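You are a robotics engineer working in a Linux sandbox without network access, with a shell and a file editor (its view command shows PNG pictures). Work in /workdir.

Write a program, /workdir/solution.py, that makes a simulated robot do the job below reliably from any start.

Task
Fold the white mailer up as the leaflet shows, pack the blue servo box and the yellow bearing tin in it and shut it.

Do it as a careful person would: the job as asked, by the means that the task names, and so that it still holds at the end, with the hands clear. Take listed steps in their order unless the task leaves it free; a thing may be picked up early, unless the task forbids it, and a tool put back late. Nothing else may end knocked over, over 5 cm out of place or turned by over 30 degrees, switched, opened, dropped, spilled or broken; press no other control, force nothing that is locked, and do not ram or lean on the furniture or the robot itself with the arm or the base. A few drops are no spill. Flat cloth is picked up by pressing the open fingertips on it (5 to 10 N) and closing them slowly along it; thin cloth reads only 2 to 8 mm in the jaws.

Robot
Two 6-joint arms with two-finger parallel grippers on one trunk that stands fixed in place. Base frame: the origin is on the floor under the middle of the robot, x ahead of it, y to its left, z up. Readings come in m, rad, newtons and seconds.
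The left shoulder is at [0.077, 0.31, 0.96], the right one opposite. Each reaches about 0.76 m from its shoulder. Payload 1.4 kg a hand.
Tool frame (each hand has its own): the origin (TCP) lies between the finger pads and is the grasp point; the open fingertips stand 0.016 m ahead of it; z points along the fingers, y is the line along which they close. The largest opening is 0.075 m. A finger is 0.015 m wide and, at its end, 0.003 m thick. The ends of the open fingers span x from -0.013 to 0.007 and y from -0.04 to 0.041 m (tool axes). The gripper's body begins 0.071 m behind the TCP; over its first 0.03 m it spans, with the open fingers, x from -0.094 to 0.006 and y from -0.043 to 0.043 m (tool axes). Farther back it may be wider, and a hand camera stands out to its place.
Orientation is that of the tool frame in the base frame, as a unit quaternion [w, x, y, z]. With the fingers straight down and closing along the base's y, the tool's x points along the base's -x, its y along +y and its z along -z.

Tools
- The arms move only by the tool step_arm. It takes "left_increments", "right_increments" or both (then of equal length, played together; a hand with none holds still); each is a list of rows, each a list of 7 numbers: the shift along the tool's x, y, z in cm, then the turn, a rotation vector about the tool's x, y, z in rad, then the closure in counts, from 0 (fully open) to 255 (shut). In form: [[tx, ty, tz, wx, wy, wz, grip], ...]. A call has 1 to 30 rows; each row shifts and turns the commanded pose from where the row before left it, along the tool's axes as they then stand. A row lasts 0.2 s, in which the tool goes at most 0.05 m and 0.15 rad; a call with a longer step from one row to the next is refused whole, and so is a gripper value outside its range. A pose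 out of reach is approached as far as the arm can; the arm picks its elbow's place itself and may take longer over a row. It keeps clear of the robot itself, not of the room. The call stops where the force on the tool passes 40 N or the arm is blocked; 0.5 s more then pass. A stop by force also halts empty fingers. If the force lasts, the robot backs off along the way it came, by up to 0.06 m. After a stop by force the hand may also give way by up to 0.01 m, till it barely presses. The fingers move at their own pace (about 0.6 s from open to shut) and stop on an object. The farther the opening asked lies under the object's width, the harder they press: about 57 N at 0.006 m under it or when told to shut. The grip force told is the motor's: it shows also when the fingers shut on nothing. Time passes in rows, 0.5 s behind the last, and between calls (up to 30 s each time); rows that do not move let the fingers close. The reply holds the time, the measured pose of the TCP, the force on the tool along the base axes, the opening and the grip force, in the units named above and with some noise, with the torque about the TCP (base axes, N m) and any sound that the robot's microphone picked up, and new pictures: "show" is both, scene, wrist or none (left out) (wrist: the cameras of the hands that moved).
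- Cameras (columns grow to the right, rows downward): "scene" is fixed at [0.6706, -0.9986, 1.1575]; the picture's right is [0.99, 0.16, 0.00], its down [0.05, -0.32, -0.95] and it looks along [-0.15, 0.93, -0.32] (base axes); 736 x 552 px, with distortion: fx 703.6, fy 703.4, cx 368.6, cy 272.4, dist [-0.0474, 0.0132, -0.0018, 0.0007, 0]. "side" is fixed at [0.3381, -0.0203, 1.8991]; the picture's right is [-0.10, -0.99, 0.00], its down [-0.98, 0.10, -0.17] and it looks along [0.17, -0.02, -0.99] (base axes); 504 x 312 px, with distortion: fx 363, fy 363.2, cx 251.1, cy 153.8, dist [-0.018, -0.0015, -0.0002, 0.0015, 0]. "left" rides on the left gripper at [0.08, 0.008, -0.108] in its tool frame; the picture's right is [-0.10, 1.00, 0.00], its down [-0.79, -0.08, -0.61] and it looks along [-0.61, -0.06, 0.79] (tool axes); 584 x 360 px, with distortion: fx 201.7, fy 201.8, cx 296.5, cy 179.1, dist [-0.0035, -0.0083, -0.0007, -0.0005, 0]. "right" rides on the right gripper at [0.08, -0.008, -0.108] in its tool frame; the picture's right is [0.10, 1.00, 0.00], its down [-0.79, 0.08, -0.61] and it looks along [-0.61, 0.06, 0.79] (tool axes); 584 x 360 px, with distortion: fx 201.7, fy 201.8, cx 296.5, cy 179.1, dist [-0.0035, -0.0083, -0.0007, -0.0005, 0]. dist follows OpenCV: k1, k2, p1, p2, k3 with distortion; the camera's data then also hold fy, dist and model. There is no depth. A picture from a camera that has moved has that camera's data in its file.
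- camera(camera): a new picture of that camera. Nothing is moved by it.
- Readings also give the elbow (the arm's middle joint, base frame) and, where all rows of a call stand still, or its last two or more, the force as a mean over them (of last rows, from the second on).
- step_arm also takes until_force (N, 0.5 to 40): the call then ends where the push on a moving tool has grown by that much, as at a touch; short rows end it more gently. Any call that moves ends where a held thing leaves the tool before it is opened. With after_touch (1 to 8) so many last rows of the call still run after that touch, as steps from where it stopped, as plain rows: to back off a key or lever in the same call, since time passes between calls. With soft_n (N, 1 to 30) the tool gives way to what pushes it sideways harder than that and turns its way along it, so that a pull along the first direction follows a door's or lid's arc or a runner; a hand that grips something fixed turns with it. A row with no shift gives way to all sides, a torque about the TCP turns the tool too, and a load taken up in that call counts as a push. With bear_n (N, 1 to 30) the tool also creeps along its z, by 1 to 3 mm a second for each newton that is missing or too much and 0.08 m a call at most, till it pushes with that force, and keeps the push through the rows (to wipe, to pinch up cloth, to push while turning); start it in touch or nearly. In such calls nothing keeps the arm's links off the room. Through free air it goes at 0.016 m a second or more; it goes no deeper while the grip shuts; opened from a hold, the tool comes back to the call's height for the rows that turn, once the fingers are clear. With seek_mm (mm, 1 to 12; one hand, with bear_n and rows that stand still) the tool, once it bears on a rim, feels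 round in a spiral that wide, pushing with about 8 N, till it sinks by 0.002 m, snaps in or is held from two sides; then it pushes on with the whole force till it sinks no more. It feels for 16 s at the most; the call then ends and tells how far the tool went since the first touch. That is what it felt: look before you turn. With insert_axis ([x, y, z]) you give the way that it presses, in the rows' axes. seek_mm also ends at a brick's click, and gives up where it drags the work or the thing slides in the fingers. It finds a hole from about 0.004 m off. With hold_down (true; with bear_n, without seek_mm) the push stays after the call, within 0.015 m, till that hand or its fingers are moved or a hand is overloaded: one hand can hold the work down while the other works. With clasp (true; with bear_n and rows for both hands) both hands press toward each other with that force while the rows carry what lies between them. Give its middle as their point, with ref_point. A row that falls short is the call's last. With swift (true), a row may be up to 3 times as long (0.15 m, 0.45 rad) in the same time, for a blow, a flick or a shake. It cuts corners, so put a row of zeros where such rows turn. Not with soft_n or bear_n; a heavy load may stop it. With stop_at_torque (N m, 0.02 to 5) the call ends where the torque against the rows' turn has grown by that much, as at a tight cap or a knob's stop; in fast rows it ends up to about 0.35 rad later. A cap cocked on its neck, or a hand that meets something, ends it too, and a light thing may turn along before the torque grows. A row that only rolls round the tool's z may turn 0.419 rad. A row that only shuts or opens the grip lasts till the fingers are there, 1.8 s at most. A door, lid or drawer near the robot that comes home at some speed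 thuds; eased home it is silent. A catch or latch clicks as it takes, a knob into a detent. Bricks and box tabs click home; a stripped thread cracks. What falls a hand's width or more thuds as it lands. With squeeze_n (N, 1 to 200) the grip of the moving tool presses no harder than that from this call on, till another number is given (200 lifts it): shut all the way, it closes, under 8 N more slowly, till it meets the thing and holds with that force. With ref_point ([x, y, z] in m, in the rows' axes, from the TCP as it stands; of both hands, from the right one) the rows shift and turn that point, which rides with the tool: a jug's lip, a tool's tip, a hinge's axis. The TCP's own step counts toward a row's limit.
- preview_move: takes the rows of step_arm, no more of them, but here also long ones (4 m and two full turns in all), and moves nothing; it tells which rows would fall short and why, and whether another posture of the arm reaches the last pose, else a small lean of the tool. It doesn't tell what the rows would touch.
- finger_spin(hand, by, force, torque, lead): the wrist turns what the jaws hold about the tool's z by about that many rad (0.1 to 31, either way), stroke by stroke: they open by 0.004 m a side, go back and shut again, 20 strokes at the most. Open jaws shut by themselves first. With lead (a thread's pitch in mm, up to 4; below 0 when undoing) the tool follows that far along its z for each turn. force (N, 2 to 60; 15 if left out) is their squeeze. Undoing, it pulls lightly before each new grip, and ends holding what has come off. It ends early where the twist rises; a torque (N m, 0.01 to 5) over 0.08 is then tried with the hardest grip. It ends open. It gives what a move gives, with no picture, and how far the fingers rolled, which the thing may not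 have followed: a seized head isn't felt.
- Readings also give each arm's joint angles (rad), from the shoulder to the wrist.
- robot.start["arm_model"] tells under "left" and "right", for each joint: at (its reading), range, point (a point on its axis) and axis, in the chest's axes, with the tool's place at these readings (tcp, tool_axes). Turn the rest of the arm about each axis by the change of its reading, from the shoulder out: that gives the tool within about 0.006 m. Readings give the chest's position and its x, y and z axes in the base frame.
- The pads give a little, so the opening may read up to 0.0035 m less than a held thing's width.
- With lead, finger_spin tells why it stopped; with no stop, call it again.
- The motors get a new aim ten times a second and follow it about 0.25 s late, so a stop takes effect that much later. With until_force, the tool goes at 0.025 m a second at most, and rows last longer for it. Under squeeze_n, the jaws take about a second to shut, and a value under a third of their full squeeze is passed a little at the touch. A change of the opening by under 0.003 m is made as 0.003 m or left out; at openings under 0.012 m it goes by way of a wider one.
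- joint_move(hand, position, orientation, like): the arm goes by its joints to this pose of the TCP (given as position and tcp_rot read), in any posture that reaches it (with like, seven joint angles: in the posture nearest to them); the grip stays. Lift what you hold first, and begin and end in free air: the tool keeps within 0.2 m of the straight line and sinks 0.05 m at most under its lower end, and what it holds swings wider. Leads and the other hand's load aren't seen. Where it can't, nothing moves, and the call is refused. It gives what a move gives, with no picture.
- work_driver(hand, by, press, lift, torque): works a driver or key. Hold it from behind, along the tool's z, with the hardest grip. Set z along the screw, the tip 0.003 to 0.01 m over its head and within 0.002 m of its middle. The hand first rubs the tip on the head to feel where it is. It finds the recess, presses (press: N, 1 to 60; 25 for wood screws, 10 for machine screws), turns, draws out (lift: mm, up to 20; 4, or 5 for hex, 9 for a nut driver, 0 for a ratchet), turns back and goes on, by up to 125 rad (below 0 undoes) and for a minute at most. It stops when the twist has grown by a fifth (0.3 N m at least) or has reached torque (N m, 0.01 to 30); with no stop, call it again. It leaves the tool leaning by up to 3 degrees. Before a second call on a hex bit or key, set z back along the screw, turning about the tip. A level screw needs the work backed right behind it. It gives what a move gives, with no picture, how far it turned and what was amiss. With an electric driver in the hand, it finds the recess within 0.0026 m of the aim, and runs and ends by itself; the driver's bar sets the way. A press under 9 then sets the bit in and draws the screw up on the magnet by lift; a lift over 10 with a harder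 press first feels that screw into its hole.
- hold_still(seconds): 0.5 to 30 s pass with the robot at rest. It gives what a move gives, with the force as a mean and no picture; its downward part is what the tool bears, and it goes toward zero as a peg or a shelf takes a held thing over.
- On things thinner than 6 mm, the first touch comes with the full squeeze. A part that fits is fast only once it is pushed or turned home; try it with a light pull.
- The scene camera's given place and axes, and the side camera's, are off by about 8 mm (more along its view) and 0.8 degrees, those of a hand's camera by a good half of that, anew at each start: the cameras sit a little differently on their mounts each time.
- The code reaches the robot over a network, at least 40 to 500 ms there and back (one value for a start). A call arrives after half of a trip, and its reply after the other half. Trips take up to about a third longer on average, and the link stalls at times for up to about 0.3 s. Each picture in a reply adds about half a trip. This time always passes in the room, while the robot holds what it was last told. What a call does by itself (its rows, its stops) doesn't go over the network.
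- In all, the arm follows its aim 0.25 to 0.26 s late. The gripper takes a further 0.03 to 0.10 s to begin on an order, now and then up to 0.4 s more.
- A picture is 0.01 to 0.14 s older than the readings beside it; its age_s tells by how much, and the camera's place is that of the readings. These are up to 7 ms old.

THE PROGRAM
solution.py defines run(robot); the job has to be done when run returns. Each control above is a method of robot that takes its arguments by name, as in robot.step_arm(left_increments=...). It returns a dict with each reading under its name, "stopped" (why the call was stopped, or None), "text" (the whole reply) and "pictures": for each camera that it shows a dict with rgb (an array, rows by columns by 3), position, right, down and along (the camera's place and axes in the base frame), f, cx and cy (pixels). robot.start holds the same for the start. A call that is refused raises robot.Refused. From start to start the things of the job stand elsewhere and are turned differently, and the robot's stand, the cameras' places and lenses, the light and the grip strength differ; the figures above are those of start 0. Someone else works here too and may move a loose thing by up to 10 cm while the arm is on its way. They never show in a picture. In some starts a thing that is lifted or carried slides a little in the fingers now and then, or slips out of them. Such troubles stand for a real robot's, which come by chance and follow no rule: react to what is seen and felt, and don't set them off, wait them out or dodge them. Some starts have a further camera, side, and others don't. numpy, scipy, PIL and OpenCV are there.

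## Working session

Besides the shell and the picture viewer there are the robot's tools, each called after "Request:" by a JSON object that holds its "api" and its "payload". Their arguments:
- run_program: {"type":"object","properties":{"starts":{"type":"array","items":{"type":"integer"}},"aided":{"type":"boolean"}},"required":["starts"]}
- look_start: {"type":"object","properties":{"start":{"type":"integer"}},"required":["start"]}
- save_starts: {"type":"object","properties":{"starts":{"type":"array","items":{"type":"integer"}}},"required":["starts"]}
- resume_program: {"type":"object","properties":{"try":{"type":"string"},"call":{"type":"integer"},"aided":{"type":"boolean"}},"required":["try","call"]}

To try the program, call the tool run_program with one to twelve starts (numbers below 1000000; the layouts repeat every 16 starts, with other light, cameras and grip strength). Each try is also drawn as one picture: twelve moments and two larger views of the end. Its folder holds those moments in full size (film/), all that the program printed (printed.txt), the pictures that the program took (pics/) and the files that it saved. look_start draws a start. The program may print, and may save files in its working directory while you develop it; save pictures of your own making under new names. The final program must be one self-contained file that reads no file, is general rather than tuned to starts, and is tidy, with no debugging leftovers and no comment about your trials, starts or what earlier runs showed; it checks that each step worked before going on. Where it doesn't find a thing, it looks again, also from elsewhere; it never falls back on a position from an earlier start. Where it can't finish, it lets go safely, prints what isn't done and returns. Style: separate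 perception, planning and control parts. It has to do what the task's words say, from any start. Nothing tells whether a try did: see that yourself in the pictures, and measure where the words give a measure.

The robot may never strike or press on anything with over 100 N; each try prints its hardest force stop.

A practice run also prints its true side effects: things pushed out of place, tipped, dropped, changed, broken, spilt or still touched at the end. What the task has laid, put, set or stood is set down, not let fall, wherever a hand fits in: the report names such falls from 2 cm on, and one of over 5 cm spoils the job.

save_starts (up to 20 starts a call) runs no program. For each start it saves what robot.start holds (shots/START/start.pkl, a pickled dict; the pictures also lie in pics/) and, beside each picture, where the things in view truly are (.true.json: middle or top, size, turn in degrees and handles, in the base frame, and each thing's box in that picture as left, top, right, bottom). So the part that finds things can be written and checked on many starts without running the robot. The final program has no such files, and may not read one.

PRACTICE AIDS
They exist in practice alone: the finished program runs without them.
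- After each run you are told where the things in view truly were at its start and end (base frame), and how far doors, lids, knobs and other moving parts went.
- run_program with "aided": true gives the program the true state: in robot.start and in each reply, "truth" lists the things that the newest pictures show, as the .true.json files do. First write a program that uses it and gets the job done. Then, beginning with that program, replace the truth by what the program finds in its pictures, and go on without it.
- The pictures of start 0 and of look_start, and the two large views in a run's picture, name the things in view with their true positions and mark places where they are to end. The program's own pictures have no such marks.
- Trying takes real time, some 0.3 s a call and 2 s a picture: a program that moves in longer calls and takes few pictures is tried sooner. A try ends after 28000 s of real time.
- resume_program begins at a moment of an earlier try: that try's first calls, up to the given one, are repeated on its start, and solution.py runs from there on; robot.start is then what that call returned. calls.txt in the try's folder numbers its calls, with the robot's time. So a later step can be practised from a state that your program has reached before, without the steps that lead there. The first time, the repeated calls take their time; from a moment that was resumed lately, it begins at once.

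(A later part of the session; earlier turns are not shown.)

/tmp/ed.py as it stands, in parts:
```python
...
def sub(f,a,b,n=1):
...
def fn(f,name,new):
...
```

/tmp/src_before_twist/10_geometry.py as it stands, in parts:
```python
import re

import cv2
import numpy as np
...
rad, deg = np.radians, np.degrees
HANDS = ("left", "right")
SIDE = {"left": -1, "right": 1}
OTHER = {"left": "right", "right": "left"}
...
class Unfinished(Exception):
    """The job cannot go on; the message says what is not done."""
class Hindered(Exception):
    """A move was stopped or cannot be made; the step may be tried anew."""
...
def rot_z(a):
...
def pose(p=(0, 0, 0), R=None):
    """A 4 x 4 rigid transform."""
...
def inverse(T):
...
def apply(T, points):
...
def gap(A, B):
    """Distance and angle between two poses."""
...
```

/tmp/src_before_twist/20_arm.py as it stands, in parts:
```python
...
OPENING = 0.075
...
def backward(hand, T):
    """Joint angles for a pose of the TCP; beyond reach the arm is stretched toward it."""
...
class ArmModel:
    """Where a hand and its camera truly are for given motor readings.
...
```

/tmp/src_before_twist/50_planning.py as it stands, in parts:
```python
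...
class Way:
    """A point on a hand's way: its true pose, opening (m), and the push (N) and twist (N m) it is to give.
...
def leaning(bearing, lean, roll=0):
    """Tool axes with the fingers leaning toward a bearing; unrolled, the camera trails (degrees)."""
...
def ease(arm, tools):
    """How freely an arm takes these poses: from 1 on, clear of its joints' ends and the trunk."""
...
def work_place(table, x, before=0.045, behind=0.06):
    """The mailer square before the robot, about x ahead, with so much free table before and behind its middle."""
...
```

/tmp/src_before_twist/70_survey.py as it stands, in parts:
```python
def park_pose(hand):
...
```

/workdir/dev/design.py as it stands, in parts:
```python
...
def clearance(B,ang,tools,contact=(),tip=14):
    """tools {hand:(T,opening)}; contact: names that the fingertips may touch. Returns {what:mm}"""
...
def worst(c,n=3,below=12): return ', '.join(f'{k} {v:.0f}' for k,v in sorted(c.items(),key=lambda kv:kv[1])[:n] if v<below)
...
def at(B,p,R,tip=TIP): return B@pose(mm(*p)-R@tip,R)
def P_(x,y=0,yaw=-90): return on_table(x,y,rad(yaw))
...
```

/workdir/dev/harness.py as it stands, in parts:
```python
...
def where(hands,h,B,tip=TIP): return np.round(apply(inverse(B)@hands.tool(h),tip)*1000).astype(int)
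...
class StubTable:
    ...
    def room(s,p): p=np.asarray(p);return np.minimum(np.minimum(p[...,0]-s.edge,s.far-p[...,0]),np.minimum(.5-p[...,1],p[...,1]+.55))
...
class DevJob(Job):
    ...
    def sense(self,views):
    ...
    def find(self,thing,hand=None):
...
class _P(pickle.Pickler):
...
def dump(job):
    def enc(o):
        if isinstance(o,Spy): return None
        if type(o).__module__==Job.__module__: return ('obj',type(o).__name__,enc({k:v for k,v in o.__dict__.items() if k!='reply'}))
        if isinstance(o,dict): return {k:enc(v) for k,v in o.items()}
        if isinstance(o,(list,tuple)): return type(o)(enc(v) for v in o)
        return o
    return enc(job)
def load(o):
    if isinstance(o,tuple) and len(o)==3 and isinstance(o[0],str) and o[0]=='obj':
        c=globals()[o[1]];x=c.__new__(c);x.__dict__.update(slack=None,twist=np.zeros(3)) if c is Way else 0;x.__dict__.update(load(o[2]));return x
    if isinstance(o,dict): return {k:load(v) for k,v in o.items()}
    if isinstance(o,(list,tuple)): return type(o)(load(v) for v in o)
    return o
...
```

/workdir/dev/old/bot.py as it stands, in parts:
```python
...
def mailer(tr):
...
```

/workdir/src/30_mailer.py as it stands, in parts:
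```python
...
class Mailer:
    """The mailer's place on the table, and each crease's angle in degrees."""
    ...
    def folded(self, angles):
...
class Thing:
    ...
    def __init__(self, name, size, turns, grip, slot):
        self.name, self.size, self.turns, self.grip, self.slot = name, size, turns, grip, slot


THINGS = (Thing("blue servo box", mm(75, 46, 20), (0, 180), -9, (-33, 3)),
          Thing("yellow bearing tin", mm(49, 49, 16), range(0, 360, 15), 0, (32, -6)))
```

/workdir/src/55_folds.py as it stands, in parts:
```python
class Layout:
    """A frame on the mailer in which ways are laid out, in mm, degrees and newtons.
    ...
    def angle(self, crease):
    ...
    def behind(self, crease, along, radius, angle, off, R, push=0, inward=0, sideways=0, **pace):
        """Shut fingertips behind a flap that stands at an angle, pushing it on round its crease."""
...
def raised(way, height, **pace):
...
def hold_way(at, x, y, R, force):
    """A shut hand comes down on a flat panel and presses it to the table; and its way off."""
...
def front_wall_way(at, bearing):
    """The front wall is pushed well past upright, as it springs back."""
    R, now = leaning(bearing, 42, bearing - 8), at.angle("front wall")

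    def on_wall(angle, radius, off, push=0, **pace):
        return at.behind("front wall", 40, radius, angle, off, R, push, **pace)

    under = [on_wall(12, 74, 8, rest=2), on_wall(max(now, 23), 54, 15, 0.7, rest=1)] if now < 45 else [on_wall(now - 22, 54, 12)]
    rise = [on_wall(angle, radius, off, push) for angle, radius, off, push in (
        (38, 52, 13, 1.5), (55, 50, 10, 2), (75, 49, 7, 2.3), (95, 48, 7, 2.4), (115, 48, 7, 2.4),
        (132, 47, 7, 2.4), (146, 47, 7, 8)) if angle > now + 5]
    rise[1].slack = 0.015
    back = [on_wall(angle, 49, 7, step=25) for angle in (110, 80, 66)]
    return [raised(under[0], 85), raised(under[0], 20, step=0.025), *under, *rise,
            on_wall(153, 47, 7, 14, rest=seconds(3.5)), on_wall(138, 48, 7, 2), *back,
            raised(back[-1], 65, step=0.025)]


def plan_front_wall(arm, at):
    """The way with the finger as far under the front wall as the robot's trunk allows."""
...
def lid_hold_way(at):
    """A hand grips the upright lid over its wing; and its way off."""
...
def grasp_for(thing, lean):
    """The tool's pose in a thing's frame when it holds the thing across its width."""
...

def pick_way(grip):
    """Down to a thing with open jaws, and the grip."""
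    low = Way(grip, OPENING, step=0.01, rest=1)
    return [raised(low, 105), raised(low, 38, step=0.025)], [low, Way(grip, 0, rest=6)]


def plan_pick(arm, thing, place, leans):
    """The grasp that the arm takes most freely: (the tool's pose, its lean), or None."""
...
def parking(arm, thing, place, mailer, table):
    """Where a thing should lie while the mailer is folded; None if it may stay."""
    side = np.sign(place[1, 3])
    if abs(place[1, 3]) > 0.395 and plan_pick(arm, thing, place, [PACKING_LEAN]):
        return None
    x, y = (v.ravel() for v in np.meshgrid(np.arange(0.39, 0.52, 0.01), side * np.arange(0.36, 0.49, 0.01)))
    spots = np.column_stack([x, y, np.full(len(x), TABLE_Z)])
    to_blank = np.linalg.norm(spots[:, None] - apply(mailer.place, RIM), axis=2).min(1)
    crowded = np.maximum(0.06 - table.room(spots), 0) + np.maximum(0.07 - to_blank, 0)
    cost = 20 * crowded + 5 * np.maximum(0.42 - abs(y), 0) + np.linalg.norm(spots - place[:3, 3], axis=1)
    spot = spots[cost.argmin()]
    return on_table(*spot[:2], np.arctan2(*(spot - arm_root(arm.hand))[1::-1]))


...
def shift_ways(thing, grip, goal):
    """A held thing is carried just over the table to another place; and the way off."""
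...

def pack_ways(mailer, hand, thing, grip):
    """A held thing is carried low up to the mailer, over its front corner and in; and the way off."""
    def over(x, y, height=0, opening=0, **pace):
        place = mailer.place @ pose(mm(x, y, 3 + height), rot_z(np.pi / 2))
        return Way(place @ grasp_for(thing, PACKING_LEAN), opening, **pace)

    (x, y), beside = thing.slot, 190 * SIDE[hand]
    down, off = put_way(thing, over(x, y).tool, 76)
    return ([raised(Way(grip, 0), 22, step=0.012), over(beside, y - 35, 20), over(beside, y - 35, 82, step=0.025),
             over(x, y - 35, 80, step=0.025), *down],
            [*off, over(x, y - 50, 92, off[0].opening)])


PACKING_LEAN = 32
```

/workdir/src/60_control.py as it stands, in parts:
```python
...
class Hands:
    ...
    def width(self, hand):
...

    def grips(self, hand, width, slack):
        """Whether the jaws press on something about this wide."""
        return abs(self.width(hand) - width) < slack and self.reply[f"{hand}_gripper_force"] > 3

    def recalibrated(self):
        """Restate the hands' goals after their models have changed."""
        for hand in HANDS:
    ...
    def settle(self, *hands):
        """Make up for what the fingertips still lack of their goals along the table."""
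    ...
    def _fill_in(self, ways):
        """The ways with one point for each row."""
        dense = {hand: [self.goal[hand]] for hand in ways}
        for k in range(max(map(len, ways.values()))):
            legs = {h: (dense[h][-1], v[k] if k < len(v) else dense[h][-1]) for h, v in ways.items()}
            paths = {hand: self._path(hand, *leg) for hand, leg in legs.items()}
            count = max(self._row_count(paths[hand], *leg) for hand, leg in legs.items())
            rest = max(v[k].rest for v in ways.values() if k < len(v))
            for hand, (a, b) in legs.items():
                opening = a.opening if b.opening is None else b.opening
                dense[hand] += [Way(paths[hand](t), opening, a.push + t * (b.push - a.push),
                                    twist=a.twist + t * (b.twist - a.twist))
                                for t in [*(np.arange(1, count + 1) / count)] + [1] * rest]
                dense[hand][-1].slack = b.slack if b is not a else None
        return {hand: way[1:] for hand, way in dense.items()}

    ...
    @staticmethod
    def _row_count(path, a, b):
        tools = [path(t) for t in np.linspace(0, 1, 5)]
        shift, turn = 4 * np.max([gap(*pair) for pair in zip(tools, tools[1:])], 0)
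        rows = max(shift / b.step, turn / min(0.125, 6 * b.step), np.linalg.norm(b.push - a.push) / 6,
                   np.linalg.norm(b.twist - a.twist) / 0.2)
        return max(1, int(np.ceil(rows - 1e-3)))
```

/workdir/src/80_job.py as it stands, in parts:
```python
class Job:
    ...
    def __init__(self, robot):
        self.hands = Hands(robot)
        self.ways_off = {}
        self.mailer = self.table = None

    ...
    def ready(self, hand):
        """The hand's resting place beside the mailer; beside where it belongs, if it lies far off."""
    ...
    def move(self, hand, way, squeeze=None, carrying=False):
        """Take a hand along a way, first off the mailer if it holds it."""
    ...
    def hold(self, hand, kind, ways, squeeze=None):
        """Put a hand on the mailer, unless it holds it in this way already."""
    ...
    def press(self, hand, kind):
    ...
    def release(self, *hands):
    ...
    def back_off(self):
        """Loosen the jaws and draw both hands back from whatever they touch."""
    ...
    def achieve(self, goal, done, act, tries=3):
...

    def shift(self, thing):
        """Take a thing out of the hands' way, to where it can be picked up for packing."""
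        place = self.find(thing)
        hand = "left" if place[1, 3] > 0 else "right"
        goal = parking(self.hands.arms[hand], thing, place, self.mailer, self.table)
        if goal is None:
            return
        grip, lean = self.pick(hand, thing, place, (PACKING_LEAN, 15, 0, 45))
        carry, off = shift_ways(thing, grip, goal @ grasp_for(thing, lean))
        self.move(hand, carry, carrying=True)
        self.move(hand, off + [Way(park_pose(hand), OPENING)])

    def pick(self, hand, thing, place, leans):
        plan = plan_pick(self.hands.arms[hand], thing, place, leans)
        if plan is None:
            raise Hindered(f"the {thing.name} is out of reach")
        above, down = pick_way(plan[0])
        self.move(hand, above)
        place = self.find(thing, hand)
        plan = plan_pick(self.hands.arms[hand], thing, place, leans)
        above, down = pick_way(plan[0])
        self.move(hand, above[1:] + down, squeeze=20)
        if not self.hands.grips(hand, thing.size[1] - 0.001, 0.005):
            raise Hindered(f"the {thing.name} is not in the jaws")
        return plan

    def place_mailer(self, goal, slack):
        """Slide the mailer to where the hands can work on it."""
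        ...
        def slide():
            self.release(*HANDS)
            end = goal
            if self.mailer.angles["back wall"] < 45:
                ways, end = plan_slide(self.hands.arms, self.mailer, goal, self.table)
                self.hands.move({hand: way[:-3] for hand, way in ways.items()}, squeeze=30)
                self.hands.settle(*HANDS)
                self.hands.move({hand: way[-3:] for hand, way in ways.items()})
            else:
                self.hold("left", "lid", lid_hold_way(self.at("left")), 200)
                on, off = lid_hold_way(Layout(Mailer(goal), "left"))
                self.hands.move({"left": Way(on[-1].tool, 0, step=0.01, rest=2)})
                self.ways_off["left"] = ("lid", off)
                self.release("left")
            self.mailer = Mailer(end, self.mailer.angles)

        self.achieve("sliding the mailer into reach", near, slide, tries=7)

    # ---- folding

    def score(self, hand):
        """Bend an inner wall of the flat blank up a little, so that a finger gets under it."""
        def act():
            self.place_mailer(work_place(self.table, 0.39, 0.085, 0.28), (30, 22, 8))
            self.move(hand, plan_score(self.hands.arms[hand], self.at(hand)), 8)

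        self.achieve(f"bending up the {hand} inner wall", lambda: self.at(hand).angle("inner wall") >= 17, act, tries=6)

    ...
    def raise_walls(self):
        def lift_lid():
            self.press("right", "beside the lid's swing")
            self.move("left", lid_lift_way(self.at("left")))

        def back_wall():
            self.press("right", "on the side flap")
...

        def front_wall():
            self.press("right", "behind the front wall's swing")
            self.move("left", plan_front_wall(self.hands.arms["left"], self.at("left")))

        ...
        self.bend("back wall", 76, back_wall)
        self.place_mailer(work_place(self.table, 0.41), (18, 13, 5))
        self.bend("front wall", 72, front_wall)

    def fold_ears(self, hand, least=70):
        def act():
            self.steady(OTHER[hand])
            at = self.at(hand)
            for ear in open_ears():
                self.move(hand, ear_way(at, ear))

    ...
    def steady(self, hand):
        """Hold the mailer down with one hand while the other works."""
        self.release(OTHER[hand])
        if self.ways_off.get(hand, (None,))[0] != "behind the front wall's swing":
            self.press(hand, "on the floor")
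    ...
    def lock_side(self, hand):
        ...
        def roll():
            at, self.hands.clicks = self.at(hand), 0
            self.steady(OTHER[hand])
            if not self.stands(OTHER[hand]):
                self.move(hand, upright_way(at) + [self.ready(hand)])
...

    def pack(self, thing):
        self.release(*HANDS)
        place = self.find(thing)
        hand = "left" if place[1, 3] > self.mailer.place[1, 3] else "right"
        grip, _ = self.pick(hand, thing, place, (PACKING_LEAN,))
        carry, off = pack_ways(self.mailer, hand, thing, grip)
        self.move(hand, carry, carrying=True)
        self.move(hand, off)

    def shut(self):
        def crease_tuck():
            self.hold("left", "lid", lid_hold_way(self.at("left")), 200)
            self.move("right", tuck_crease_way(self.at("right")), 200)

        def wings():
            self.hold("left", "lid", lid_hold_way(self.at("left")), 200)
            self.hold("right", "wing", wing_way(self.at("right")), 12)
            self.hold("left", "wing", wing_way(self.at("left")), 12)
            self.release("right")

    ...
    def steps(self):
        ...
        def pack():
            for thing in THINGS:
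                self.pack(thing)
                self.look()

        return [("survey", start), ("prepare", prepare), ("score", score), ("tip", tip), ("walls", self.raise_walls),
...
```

```bash
cd /workdir/dev; cat > /tmp/e.py <<'EOF'
from ed import *
sub('55_folds.py','''    R, now = leaning(bearing, 42, bearing - 8), at.angle("front wall")

    def on_wall(angle, radius, off, push=0, **pace):
        return at.behind("front wall", 40, radius, angle, off, R, push, **pace)
''','''    now = at.angle("front wall")

    def on_wall(angle, radius, off, push=0, **pace):
        toward = np.interp(angle, (55, 132), (bearing, 14))
        return at.behind("front wall", 42, radius, angle, off, leaning(toward, 42, toward - 8), push, **pace)
''')
sub('60_control.py','''self._row_count(paths[hand], *leg)''','''self._row_count(hand, paths[hand], *leg)''')
sub('60_control.py','''    def _row_count(path, a, b):''','''    def _row_count(hand, path, a, b):''')
sub('60_control.py','''        rows = max(shift / b.step, turn / min(0.125, 6 * b.step), np.linalg.norm(b.push - a.push) / 6,
                   np.linalg.norm(b.twist - a.twist) / 0.2)''','''        swing = np.abs(backward(hand, b.tool) - backward(hand, a.tool)).max()
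        rows = max(shift / b.step, turn / min(0.125, 6 * b.step), swing / 0.125,
                   np.linalg.norm(b.push - a.push) / 6, np.linalg.norm(b.twist - a.twist) / 0.2)''')
fn('60_control.py','grips','''    def grips(self, hand, width, slack):
        """Whether the jaws, given time to shut, press on something about this wide."""
        if self.reply[f"{hand}_gripper_force"] < 8 or self.width(hand) > width + slack:
            self.reply = self.robot.hold_still(seconds=1.0)
        return abs(self.width(hand) - width) < slack and self.reply[f"{hand}_gripper_force"] > 3
''')
EOF
python3 /tmp/e.py; cat > t.py <<'EOF'
from design import *
for B in (P_(.41,0),P_(.395,0,-94),P_(.425,0,-86)):
  for H in ((-35,20,leaning(15,35,25),16),(-40,17,leaning(12,35,30),16)):
    m=Mailer(B,{'front wall':25,'back wall':82});L=Layout(m,'left');R=Layout(m,'right')
    h=hold_way(R,*H)[0][-1]
    way=plan_front_wall(ArmModel('left',np.eye(4)),L);out=[]
    for w,a in zip(way[2:12],(20,25,38,55,75,95,115,132,146,147)):
        c=clearance(B,{'front wall':a,'back wall':82,'left inner wall':23,'right inner wall':23},{'left':(w.tool,0),'right':(h.tool,0)},contact=('front wall','floor'))
        if a>100 or a==20: out.append(f'{a}: '+worst({k:v for k,v in c.items() if a==20 or k not in('r:lid','r:tuck flap','r:floor')},3,12))
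    print(round(B[0,3],3),H[:2],' | '.join(out))
EOF
python3 t.py
```

```text
0.41 (-35, 20) 20: r:tuck flap 2, r:lid 7, r:right lid wing 12 | 115: r:front wall 3, r:right front ear 6, l:front wall 10 | 132: r:front wall 8, r:right lid wing 12, l:front wall 12 | 146: r:front wall 7, r:right lid wing 12 | 147: r:front wall 7, l:front wall 9, hands 11
0.41 (-40, 17) 20: r:tuck flap 4, r:lid 9 | 115: r:right front ear -0, r:front wall 4, l:front wall 10 | 132: r:right front ear 6, r:front wall 8, l:front wall 12 | 146: r:front wall 6 | 147: r:front wall 6, l:front wall 9
0.395 (-35, 20) 20: r:tuck flap 7, r:lid 7, r:right lid wing 12 | 115: r:front wall 3, r:right front ear 6, l:front wall 10 | 132: r:front wall 8, r:right lid wing 12, l:front wall 12 | 146: r:front wall 7, r:right lid wing 12 | 147: r:front wall 7, l:front wall 9, hands 11
0.395 (-40, 17) 20: r:tuck flap 9, r:lid 9 | 115: r:right front ear -0, r:front wall 4, l:front wall 10 | 132: r:right front ear 6, r:front wall 8, l:front wall 12 | 146: r:front wall 6 | 147: r:front wall 6, l:front wall 9
0.425 (-35, 20) 20: r:tuck flap -1, r:lid 7, r:right lid wing 12 | 115: r:front wall 3, r:right front ear 6, l:front wall 10 | 132: r:front wall 8, r:right lid wing 12, l:front wall 12 | 146: r:front wall 7, r:right lid wing 12 | 147: r:front wall 7, l:front wall 9, hands 11
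0.425 (-40, 17) 20: r:tuck flap -0, r:lid 9 | 115: r:right front ear -0, r:front wall 4, l:front wall 10 | 132: r:right front ear 6, r:front wall 8, l:front wall 12 | 146: r:front wall 6 | 147: r:front wall 6, l:front wall 9
```

```bash
cd /workdir; sed -n '/^CAGES/,$p' src/50_planning.py | tail -n +3; grep -h "^find\|world" runs/101_*/log.txt | awk '!s[$0]++' | head -30
```

```text
BLANK_MIDDLE, BLANK_RADIUS = mm(0, 56, 0), 0.13


def cage_effort(cage, start, end):
    """How hard two fingertips in these nooks must push to slide the blank, as a multiple of its friction."""
    pushes = []
    for spot, _, bearings in cage:
        for bearing in rad(np.add.outer(bearings, (-10, 10)).ravel()):
            push = np.array([np.cos(bearing), np.sin(bearing), 0])
            pushes.append([*push[:2], np.cross(spot - BLANK_MIDDLE, push)[2] / BLANK_RADIUS])
    efforts = []
    for t in (0, 0.45, 0.9):
        step = inverse(blend(start, end, t)) @ blend(start, end, t + 0.1)
        drag = unit([*(apply(step, BLANK_MIDDLE) - BLANK_MIDDLE)[:2], BLANK_RADIUS * yaw_of(step)])
        best = linprog(np.ones(len(pushes)), A_eq=np.transpose(pushes), b_eq=drag)
        efforts.append(best.fun if best.success else np.inf)
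    return max(efforts)


def cage_way(start, end, nook, opposite, R):
    """A fingertip goes down into a nook of the blank, takes it along and leaves it."""
    blanks = [blend(start, end, t) for t in np.linspace(0, 1, 7)]
    spots = np.array([apply(T, nook[0]) for T in blanks]) + UP * tip_drop(R)
    inward = np.array([T[:3, :3] @ unit(opposite[0] - nook[0]) for T in blanks])
    onward = np.gradient(spots, axis=0)
    onward /= np.linalg.norm(onward, axis=1)[:, None] + 0.002
    beside = spots[0] + 0.015 * start[:3, :3] @ nook[1]
    leave = 0.007 * end[:3, :3] @ nook[1]

    def at(spot, push=(0, 0, 0), **pace):
        return Way(tip_at(spot, R), 0, push, **pace)

    return [at(beside + 0.06 * UP), at(beside + 0.025 * UP), at(beside, -2 * UP, step=0.008, rest=1),
            at(spots[0], 2.6 * inward[0] - 2 * UP, step=0.006, rest=1),
            *[at(spots[k], inward[k] + 1.6 * onward[k] - 2 * UP, step=0.012) for k in range(7)],
            at(spots[-1], inward[-1] + 1.6 * onward[-1] - 2 * UP, rest=1),
            at(spots[-1], inward[-1] - 2 * UP), at(spots[-1] + leave + 0.002 * UP, step=0.004),
            at(spots[-1] + 2 * leave + 0.06 * UP, step=0.02)]


def work_place(table, x, before=0.045, behind=0.06):
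    """The mailer square before the robot, about x ahead, with so much free table before and behind its middle."""
    xs = np.arange(0.31, 0.47, 0.005)
    needs = [(dx, y) for dx in (-before, behind) for y in (-0.07, 0, 0.07)]
    crowded = sum(np.maximum(0.012 - table.room(np.column_stack([xs + dx, 0 * xs + y])), 0) for dx, y in needs)
    return on_table(xs[np.argmin(10 * crowded + abs(xs - x))], 0, rad(-90))


def sweeps_clear(table, start, end):
    """Whether the blank's far rim meets nothing on its way."""
    rims = np.array([apply(blend(start, end, t), RIM) for t in np.linspace(0, 1, 6)])
    rooms = np.where(rims[..., 0] > 0.5, table.room(rims), 1).min(1)
    return rooms[1:].min() >= min(rooms[0], 0.004) - 0.004


def plan_stroke(arms, blank, end, table, cages):
    """Ways for both hands that slide the blank to a place in one stroke, or None."""
    choices = []
    for cage in cages:
        spots = np.array([apply(blend(blank, end, t), [nook[0] for nook in cage]) for t in (0, 0.5, 1)])
        across = spots[:, 0] - spots[:, 1]
        reach = max(np.linalg.norm(spots[:, k] - arm_root(hand), axis=1).max() for k, hand in enumerate(HANDS))
        if table.room(spots).min() < 0.02 or (across[:, 1] + 0.25 * abs(across[:, 0])).min() < 0.16 or reach > 0.64:
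            continue
        ways, cost = {}, cage_effort(cage, blank, end)
        for hand, nook, opposite, spot in zip(HANDS, cage, cage[::-1], spots[1]):
            if cost < 3.5:
                bearing = deg(np.arctan2(*(spot - arm_root(hand))[1::-1]))
                ways[hand], score = first_free(arms[hand], (
                    cage_way(blank, end, nook, opposite, leaning(bearing, lean, roll * SIDE[hand]))
                    for lean in (0, 7, 14, 20) for roll in (0, 45, -45, 80, -80)), 1.5)
                cost += 10 * (1 + ways[hand][0].tool[2, 2]) if score >= 1 else np.inf
        if cost < 3.5:
            choices.append((cost, ways))
    return min(choices, key=lambda choice: choice[0])[1] if choices else None


def plan_slide(arms, mailer, goal, table):
    """Ways for both hands that slide the blank as far toward a goal as one stroke can; and where it ends."""
    def remoteness(place):
        distance, turn = gap(place, goal)
        return distance + 0.3 * turn

    blank = mailer.place
    cages = [cage for cage in CAGES if mailer.angles["front wall"] < 8 or min(nook[0][1] for nook in cage) > 0]
    turn = np.clip(wrap(yaw_of(goal) - yaw_of(blank)), -rad(65), rad(65))
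    ends = [on_table(*(blank[:2, 3] + shift * (goal[:2, 3] - blank[:2, 3]) + mm(ahead, 0)), yaw_of(blank) + part * turn)
            for part in (1, 0.7, 0.45, 0.25, 0) for shift in (1, 0.5, 0) for ahead in (0, -20, -45, 30)]
    ends = [end for end in ends if remoteness(end) < 0.85 * remoteness(blank) and table.room(apply(end, BLANK_MIDDLE)) > 0.06]
    for end in sorted(ends, key=lambda end: remoteness(end) + (not sweeps_clear(table, blank, end))):
        if ways := plan_stroke(arms, blank, end, table, cages):
            return ways, end
    raise Unfinished("sliding the blank into reach")
world shift [-3.7 -9. ] -0.6
find blue servo box [0.505, 0.303, 0.75] -156.0
find yellow bearing tin [0.582, -0.377, 0.748] -38.0
world shift [15.4  2.9] -0.1
find blue servo box [0.4, 0.32, 0.75] 137.0
find yellow bearing tin [0.501, -0.326, 0.748] 18.0
world shift [-11.5  -5.4] -1.3
find blue servo box [0.467, 0.336, 0.75] -33.0
world shift [ 5.1 -8.9] -1.6
find blue servo box [0.42, 0.22, 0.75] -29.0
find yellow bearing tin [0.482, -0.361, 0.748] 75.0
find yellow bearing tin [0.53, -0.375, 0.748] 79.0
world shift [-4.4  5.2] 1.0
find blue servo box [0.44, 0.354, 0.75] 57.0
find yellow bearing tin [0.436, -0.272, 0.748] -144.0
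world shift [-4.2  4.6] 0.3
find blue servo box [0.332, 0.249, 0.75] 61.0
find yellow bearing tin [0.332, -0.467, 0.748] 70.0
find blue servo box [0.391, 0.409, 0.75] 19.0
```

```bash
cd /workdir/dev; cat > /tmp/e.py <<'EOF'
from ed import *
J='80_job.py'
sub(J,'''        self.ways_off = {}
''','''        self.ways_off, self.places = {}, {}
''')
fn(J,'look','''    def gather(self):
        """Bring the free hands to their places beside the mailer."""
        for _ in range(2):
            try:
                return self.hands.move({hand: self.ready(hand) for hand in HANDS if hand not in self.ways_off})
            except Hindered:
                self.back_off()

    def look(self):
        """Bring the mailer's place and angles up to date, seen from the free hands and the room."""
        self.gather()
        self.mailer = self.sense([self.hands.look(camera) for camera in self.hands.cameras if camera not in self.ways_off])
''')
fn(J,'achieve','''    def achieve(self, goal, done, act, tries=3, check=None):
        """Act, and look what came of it, till a goal is reached."""
        for _ in range(tries):
            if done():
                return
            try:
                act()
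            except Hindered as reason:
                print(f"While {goal}: {reason}.")
                self.back_off()
            (check or self.look)()
        if not done():
            raise Unfinished(goal)
''')
fn(J,'shift','''    def shift(self, thing):
        """Take a thing out of the hands' way, to where it can be picked up for packing."""
        def check():
            self.hands.move({hand: park_pose(hand) for hand in HANDS})
            self.places[thing] = self.find(thing)

        def act():
            grip, lean = self.pick(hand, thing, (PACKING_LEAN, 15, 0, 45))
            carry, off = shift_ways(thing, grip, goal @ grasp_for(thing, lean))
            self.move(hand, carry, carrying=True)
            self.move(hand, off)

        check()
        hand = "left" if self.places[thing][1, 3] > 0 else "right"
        goal = parking(self.hands.arms[hand], thing, self.places[thing], self.mailer, self.table)
        self.achieve(f"moving the {thing.name} aside", lambda: gap(self.places[thing], goal)[0] < 0.025, act, 5, check)
''')
fn(J,'pick','''    def pick(self, hand, thing, leans):
        """Grip a thing, once a look from above has shown that it lies where it was seen."""
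        for _ in range(4):
            seen = self.places[thing]
            self.move(hand, pick_way(plan_pick(self.hands.arms[hand], thing, seen, leans)[0])[:1])
            self.places[thing] = self.find(thing, hand)
            if gap(seen, self.places[thing])[0] < 0.02:
                break
        grip, lean = plan_pick(self.hands.arms[hand], thing, self.places[thing], leans, self.hands.goal[hand].tool)
        self.move(hand, pick_way(grip), squeeze=20)
        if not self.hands.grips(hand, thing.size[1] - 0.001, 0.005):
            raise Hindered(f"the {thing.name} is not in the jaws")
        return grip, lean
''')
F='55_folds.py'
fn(F,'pick_way','''def pick_way(grip):
    """Down to a thing with open jaws, and the grip."""
    low = Way(grip, OPENING, step=0.01, rest=1)
    return [raised(low, 85, rest=2), raised(low, 38, step=0.025), low, Way(grip, 0, rest=7)]
''')
fn(F,'plan_pick','''def plan_pick(arm, thing, place, leans, near=None):
    """The grasp that the arm takes most freely, turned much like the pose near: the tool's pose and its lean."""
    for lean in leans:
        grips = [place @ pose(R=rot_z(rad(turn))) @ grasp_for(thing, lean) for turn in thing.turns]
        scores = np.array([ease(arm, pick_way(grip)) for grip in grips])
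        if scores.max() >= 0.6:
            turns = [0 if near is None else gap(grip, near)[1] for grip in grips]
            return grips[np.argmax(np.where(scores >= 0.6, np.minimum(scores, 4) - 10 * np.array(turns), -np.inf))], lean
    raise Hindered(f"the {thing.name} is out of reach")
''')
sub(F,'''    """Where a thing should lie while the mailer is folded; None if it may stay."""
    side = np.sign(place[1, 3])
    if abs(place[1, 3]) > 0.395 and plan_pick(arm, thing, place, [PACKING_LEAN]):
        return None
''','''    """Where a thing should lie while the mailer is folded."""
    side = SIDE_Y[arm.hand]
    with suppress(Hindered):
        if side * place[1, 3] > 0.395 and plan_pick(arm, thing, place, [PACKING_LEAN]):
            return place
'''.replace('SIDE_Y[arm.hand]','-SIDE[arm.hand]'))
sub(F,'''def pack_ways(mailer, hand, thing, grip):''','''def footprint(thing, place, mailer):
    """Points all over a thing's under side, in mm in the mailer."""
    x, y = (v.ravel() for v in np.meshgrid(*[np.linspace(-0.5, 0.5, 9)] * 2))
    points = np.column_stack([x, y, 0 * x])[(np.hypot(x, y) <= 0.5) | (not thing.round)] * thing.size
    return 1000 * apply(inverse(mailer.place) @ place, points)


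def lies_inside(thing, place, mailer):
    return (abs(footprint(thing, place, mailer)[:, :2]) < (98, 63)).all()


def free_slot(thing, taken):
    """The thing's own place in the mailer, or the nearest one where it and the jaws keep off these points."""
    slots = np.array([(x, y) for x in range(-44, 45, 4) for y in range(-14, 15, 4)] + [thing.slot])
    apart = abs(slots[:, None] - np.reshape(taken, (-1, 3))[:, :2])
    clashes = (apart < 500 * thing.size[[1, 0]] + (12, 3)).all(2).sum(1)
    return slots[np.argmin(100 * clashes + np.linalg.norm(slots - thing.slot, axis=1))]


def pack_ways(mailer, hand, thing, grip, slot):''')
sub(F,'(x, y), beside = thing.slot,','(x, y), beside = slot,')
sub('30_mailer.py','''        self.name, self.size, self.turns, self.grip, self.slot = name, size, turns, grip, slot
''','''        self.name, self.size, self.turns, self.grip, self.slot = name, size, turns, grip, slot
        self.round = len(turns) > 4
''')
fn(J,'pack','''    def pack(self, thing):
        def check():
            self.look()
            self.places[thing] = self.find(thing)

        def act():
            self.keep_in_reach()
            self.release(*HANDS)
            hand = "left" if self.places[thing][1, 3] > self.mailer.place[1, 3] else "right"
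            taken = [footprint(other, self.places[other], self.mailer) for other in THINGS if other is not thing]
            grip, _ = self.pick(hand, thing, (PACKING_LEAN, 20))
            carry, off = pack_ways(self.mailer, hand, thing, grip, free_slot(thing, np.vstack(taken)))
            self.move(hand, carry, carrying=True)
            self.move(hand, off)

        self.release(*HANDS)
        self.places[thing] = self.find(thing)
        self.achieve(f"packing the {thing.name}", lambda: lies_inside(thing, self.places[thing], self.mailer), act, 5, check)
''')
sub(J,'''                self.pack(thing)
                self.look()
''','''                self.pack(thing)
''')
sub(J,'''    # ---- folding
''','''    def keep_in_reach(self):
        self.place_mailer(work_place(self.table, 0.405), (23, 22, 6))

    # ---- folding
''')
sub(J,'''        self.release(OTHER[hand])
        if self''','''        self.keep_in_reach()
        self.release(OTHER[hand])
        if self''')
sub(J,'''            at, self.hands.clicks = self.at(hand), 0
            self.steady(OTHER[hand])
''','''            self.steady(OTHER[hand])
            at, self.hands.clicks = self.at(hand), 0
''')
sub(J,'''            self.press("right", "behind the front wall's swing")
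''','''            self.place_mailer(work_place(self.table, 0.41), (16, 13, 5))
            self.press("right", "behind the front wall's swing")
''')
sub(J,'''        self.place_mailer(work_place(self.table, 0.41), (18, 13, 5))
''','')
sub(J,'''        def crease_tuck():
''','''        def crease_tuck():
            self.keep_in_reach()
''')
sub(J,'''                self.hold("left", "lid", lid_hold_way(self.at("left")), 200)
                on, off = lid_hold_way(Layout(Mailer(goal), "left"))
                self.hands.move({"left": Way(on[-1].tool, 0, step=0.01, rest=2)})
                self.ways_off["left"] = ("lid", off)
                self.release("left")
''','''                hand = max(HANDS, key=lambda hand: min(ease(self.hands.arms[hand], lid_hold_way(self.at(hand))[0]), 1))
                self.hold(hand, "lid", lid_hold_way(self.at(hand)), 200)
                on, off = lid_hold_way(Layout(Mailer(goal), hand))
                self.hands.move({hand: Way(on[-1].tool, 0, step=0.01, rest=2)})
                self.hands.settle(hand)
                self.ways_off[hand] = ("lid", off)
                self.release(hand)
''')
sub('10_geometry.py','import re\n','import re\nfrom contextlib import suppress\n')
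H='/workdir/dev/harness.py'
sub(H,"        if isinstance(o,Spy): return None\n        if type(o)","        if isinstance(o,Spy): return None\n        if isinstance(o,Thing): return ('thing',o.name)\n        if type(o)")
sub(H,"return {k:enc(v) for k,v in o.items()}","return {enc(k):enc(v) for k,v in o.items()}")
sub(H,"def load(o):\n","def load(o):\n    if isinstance(o,tuple) and len(o)==2 and isinstance(o[0],str) and o[0]=='thing': return [t for t in THINGS if t.name==o[1]][0]\n")
sub(H,"return {k:load(v) for k,v in o.items()}","return {load(k):load(v) for k,v in o.items()}")
EOF
python3 /tmp/e.py; grep -n "^SIDE\|^HANDS" ../src/*.py; cat ../src/70_survey.py; cd ..; dev/mk dev/x.py
```

```text
../src/10_geometry.py:15:HANDS = ("left", "right")
../src/10_geometry.py:16:SIDE = {"left": -1, "right": 1}
../src/30_mailer.py:50:SIDE_CREASES = ("outer wall", "wall top", "inner wall")
def park_pose(hand):
    return pose((0.25, -0.40 * SIDE[hand], 0.96), DOWN)


def survey_poses(arm, blank, count, start):
    """Varied poses from which a hand's camera sees the blank, each reachable from the last."""
    chance = np.random.default_rng(0)
    middle = apply(blank, mm(0, 30, 0))
    poses, last = [], start
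    for _ in range(20000):
        p = middle + [chance.uniform(-0.13, 0.08), chance.uniform(-0.13, 0.13), chance.uniform(0.06, 0.16)]
        bearing = np.arctan2(*(p - arm_root(arm.hand))[1::-1])
        lean, swing = chance.uniform(-45, 20), chance.uniform(-45, 45)
        roll = chance.uniform(20, 95) * (-1)**len(poses)
        tool = pose(p, rot_z(bearing) @ rot_y(rad(lean)) @ rot_x(rad(swing)) @ rot_z(rad(roll)) @ DOWN)
        eye, sight = apply(tool, mm(80, 0, -108)), tool[:3, :3] @ [-0.45, 0, 0.89]
        spot = eye + sight * (TABLE_Z - eye[2]) / min(sight[2], -0.1)
        low = apply(tool, [mm(-95, -70, -55), mm(-95, 70, -55), mm(100, 0, -110)])[:, 2].min()
        if sight[2] > -0.7 or np.linalg.norm(spot - middle) > 0.08 or low < TABLE_Z + 0.06 or p[0] > 0.52:
            continue
        if ease(arm, [blend(last, tool, t) for t in np.linspace(1, 0.1, 10)]) > 1:
            poses.append(tool)
            last = tool
            if len(poses) == count:
                break
    return poses


def sight_blank(hands):
    """The flat blank's rough place, and the room's cameras' pictures and sightings of it."""
    views = {name: hands.look(name) for name in hands.cameras if name not in HANDS}
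    blank, match = search_blank(views.values())
    if match < 0.2:
        blank, match = search_blank([*views.values(), *map(hands.look, HANDS)])
    if match < 0.2:
        raise Unfinished("finding the flat mailer")
    sightings = {name: Sighting(view, search_blank([view], blank)[0]) for name, view in views.items()}
    return blank, views, {name: seen for name, seen in sightings.items() if seen.count}


def has_moved(views, before, after):
    """Whether the blank lies elsewhere in the pictures of the room's cameras."""
    shifts = [np.linalg.norm(views[name].project(RIM, before[name].camera) - views[name].project(RIM, after[name].camera), axis=1).mean()
              for name in before if name in after]
    return max(shifts, default=0) > 1.2


def look_round(hands, hand, blank):
    """Pictures of the blank from many poses of one hand, with the joints' readings and headings."""
    shots, lags = [], []
    hover = pose((0.33, -0.2 * SIDE[hand], 0.9), DOWN)
    hands.move({hand: hover})
    for tool in survey_poses(hands.arms[hand], blank, 8, hover):
        hands.move({hand: Way(tool, rest=1)})
        shots.append((hands.look(hand), hands.joints(hand), hands.heading[hand].copy()))
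        lags.append((backward(hand, hands.command[hand]) - hands.joints(hand)) * hands.heading[hand])
    hands.friction[hand] = (np.median(lags, 0) + JOINT_FRICTION) / 2
    hands.move({hand: [hover, park_pose(hand)]})
    return shots


def survey(hands):
    """Find the flat blank and learn from it where hands and cameras truly are.

    Returns the blank's place and all the pictures taken, with their true poses.
    """
    hands.move({hand: Way(park_pose(hand), OPENING) for hand in HANDS})
    blank, views, sightings = sight_blank(hands)
    places, records, fingertips, shots = [blank], [], {}, {}
    for hand in HANDS:
        for _ in range(3):
            shots[hand], before = look_round(hands, hand, places[-1]), sightings
            blank, views, sightings = sight_blank(hands)
            if not has_moved(views, before, sightings):
                break
            places.append(blank)
        for view, q, heading in shots[hand]:
            seen = Sighting(view, search_blank([view], places[-1])[0])
            if seen.count:
                records.append((hand, q, heading, seen, len(places) - 1))
        pixels = find_fingertips([view for view, *_ in shots[hand]], hands.arms[hand].seat)
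        if pixels is not None:
            fingertips[hand] = (shots[hand][0][0], pixels)
    places, misfits = calibrate(hands.arms, records, fingertips, places)
    note("misfits", np.round(misfits, 1), len(places), list(fingertips), {k: v.count for k, v in sightings.items()})
    hands.recalibrated()
    for name, seen in sightings.items():
        hands.fixed[name] = views[name].pose = places[-1] @ seen.camera
    for hand, arm in hands.arms.items():
        for view, q, heading in shots[hand]:
            view.pose = arm.tool(q, heading) @ arm.camera_in_tool()
    pictures = [view for hand in HANDS for view, *_ in shots[hand]] + [views[name] for name in sightings]
    return places[-1], pictures + [hands.look(hand) for hand in HANDS]
```

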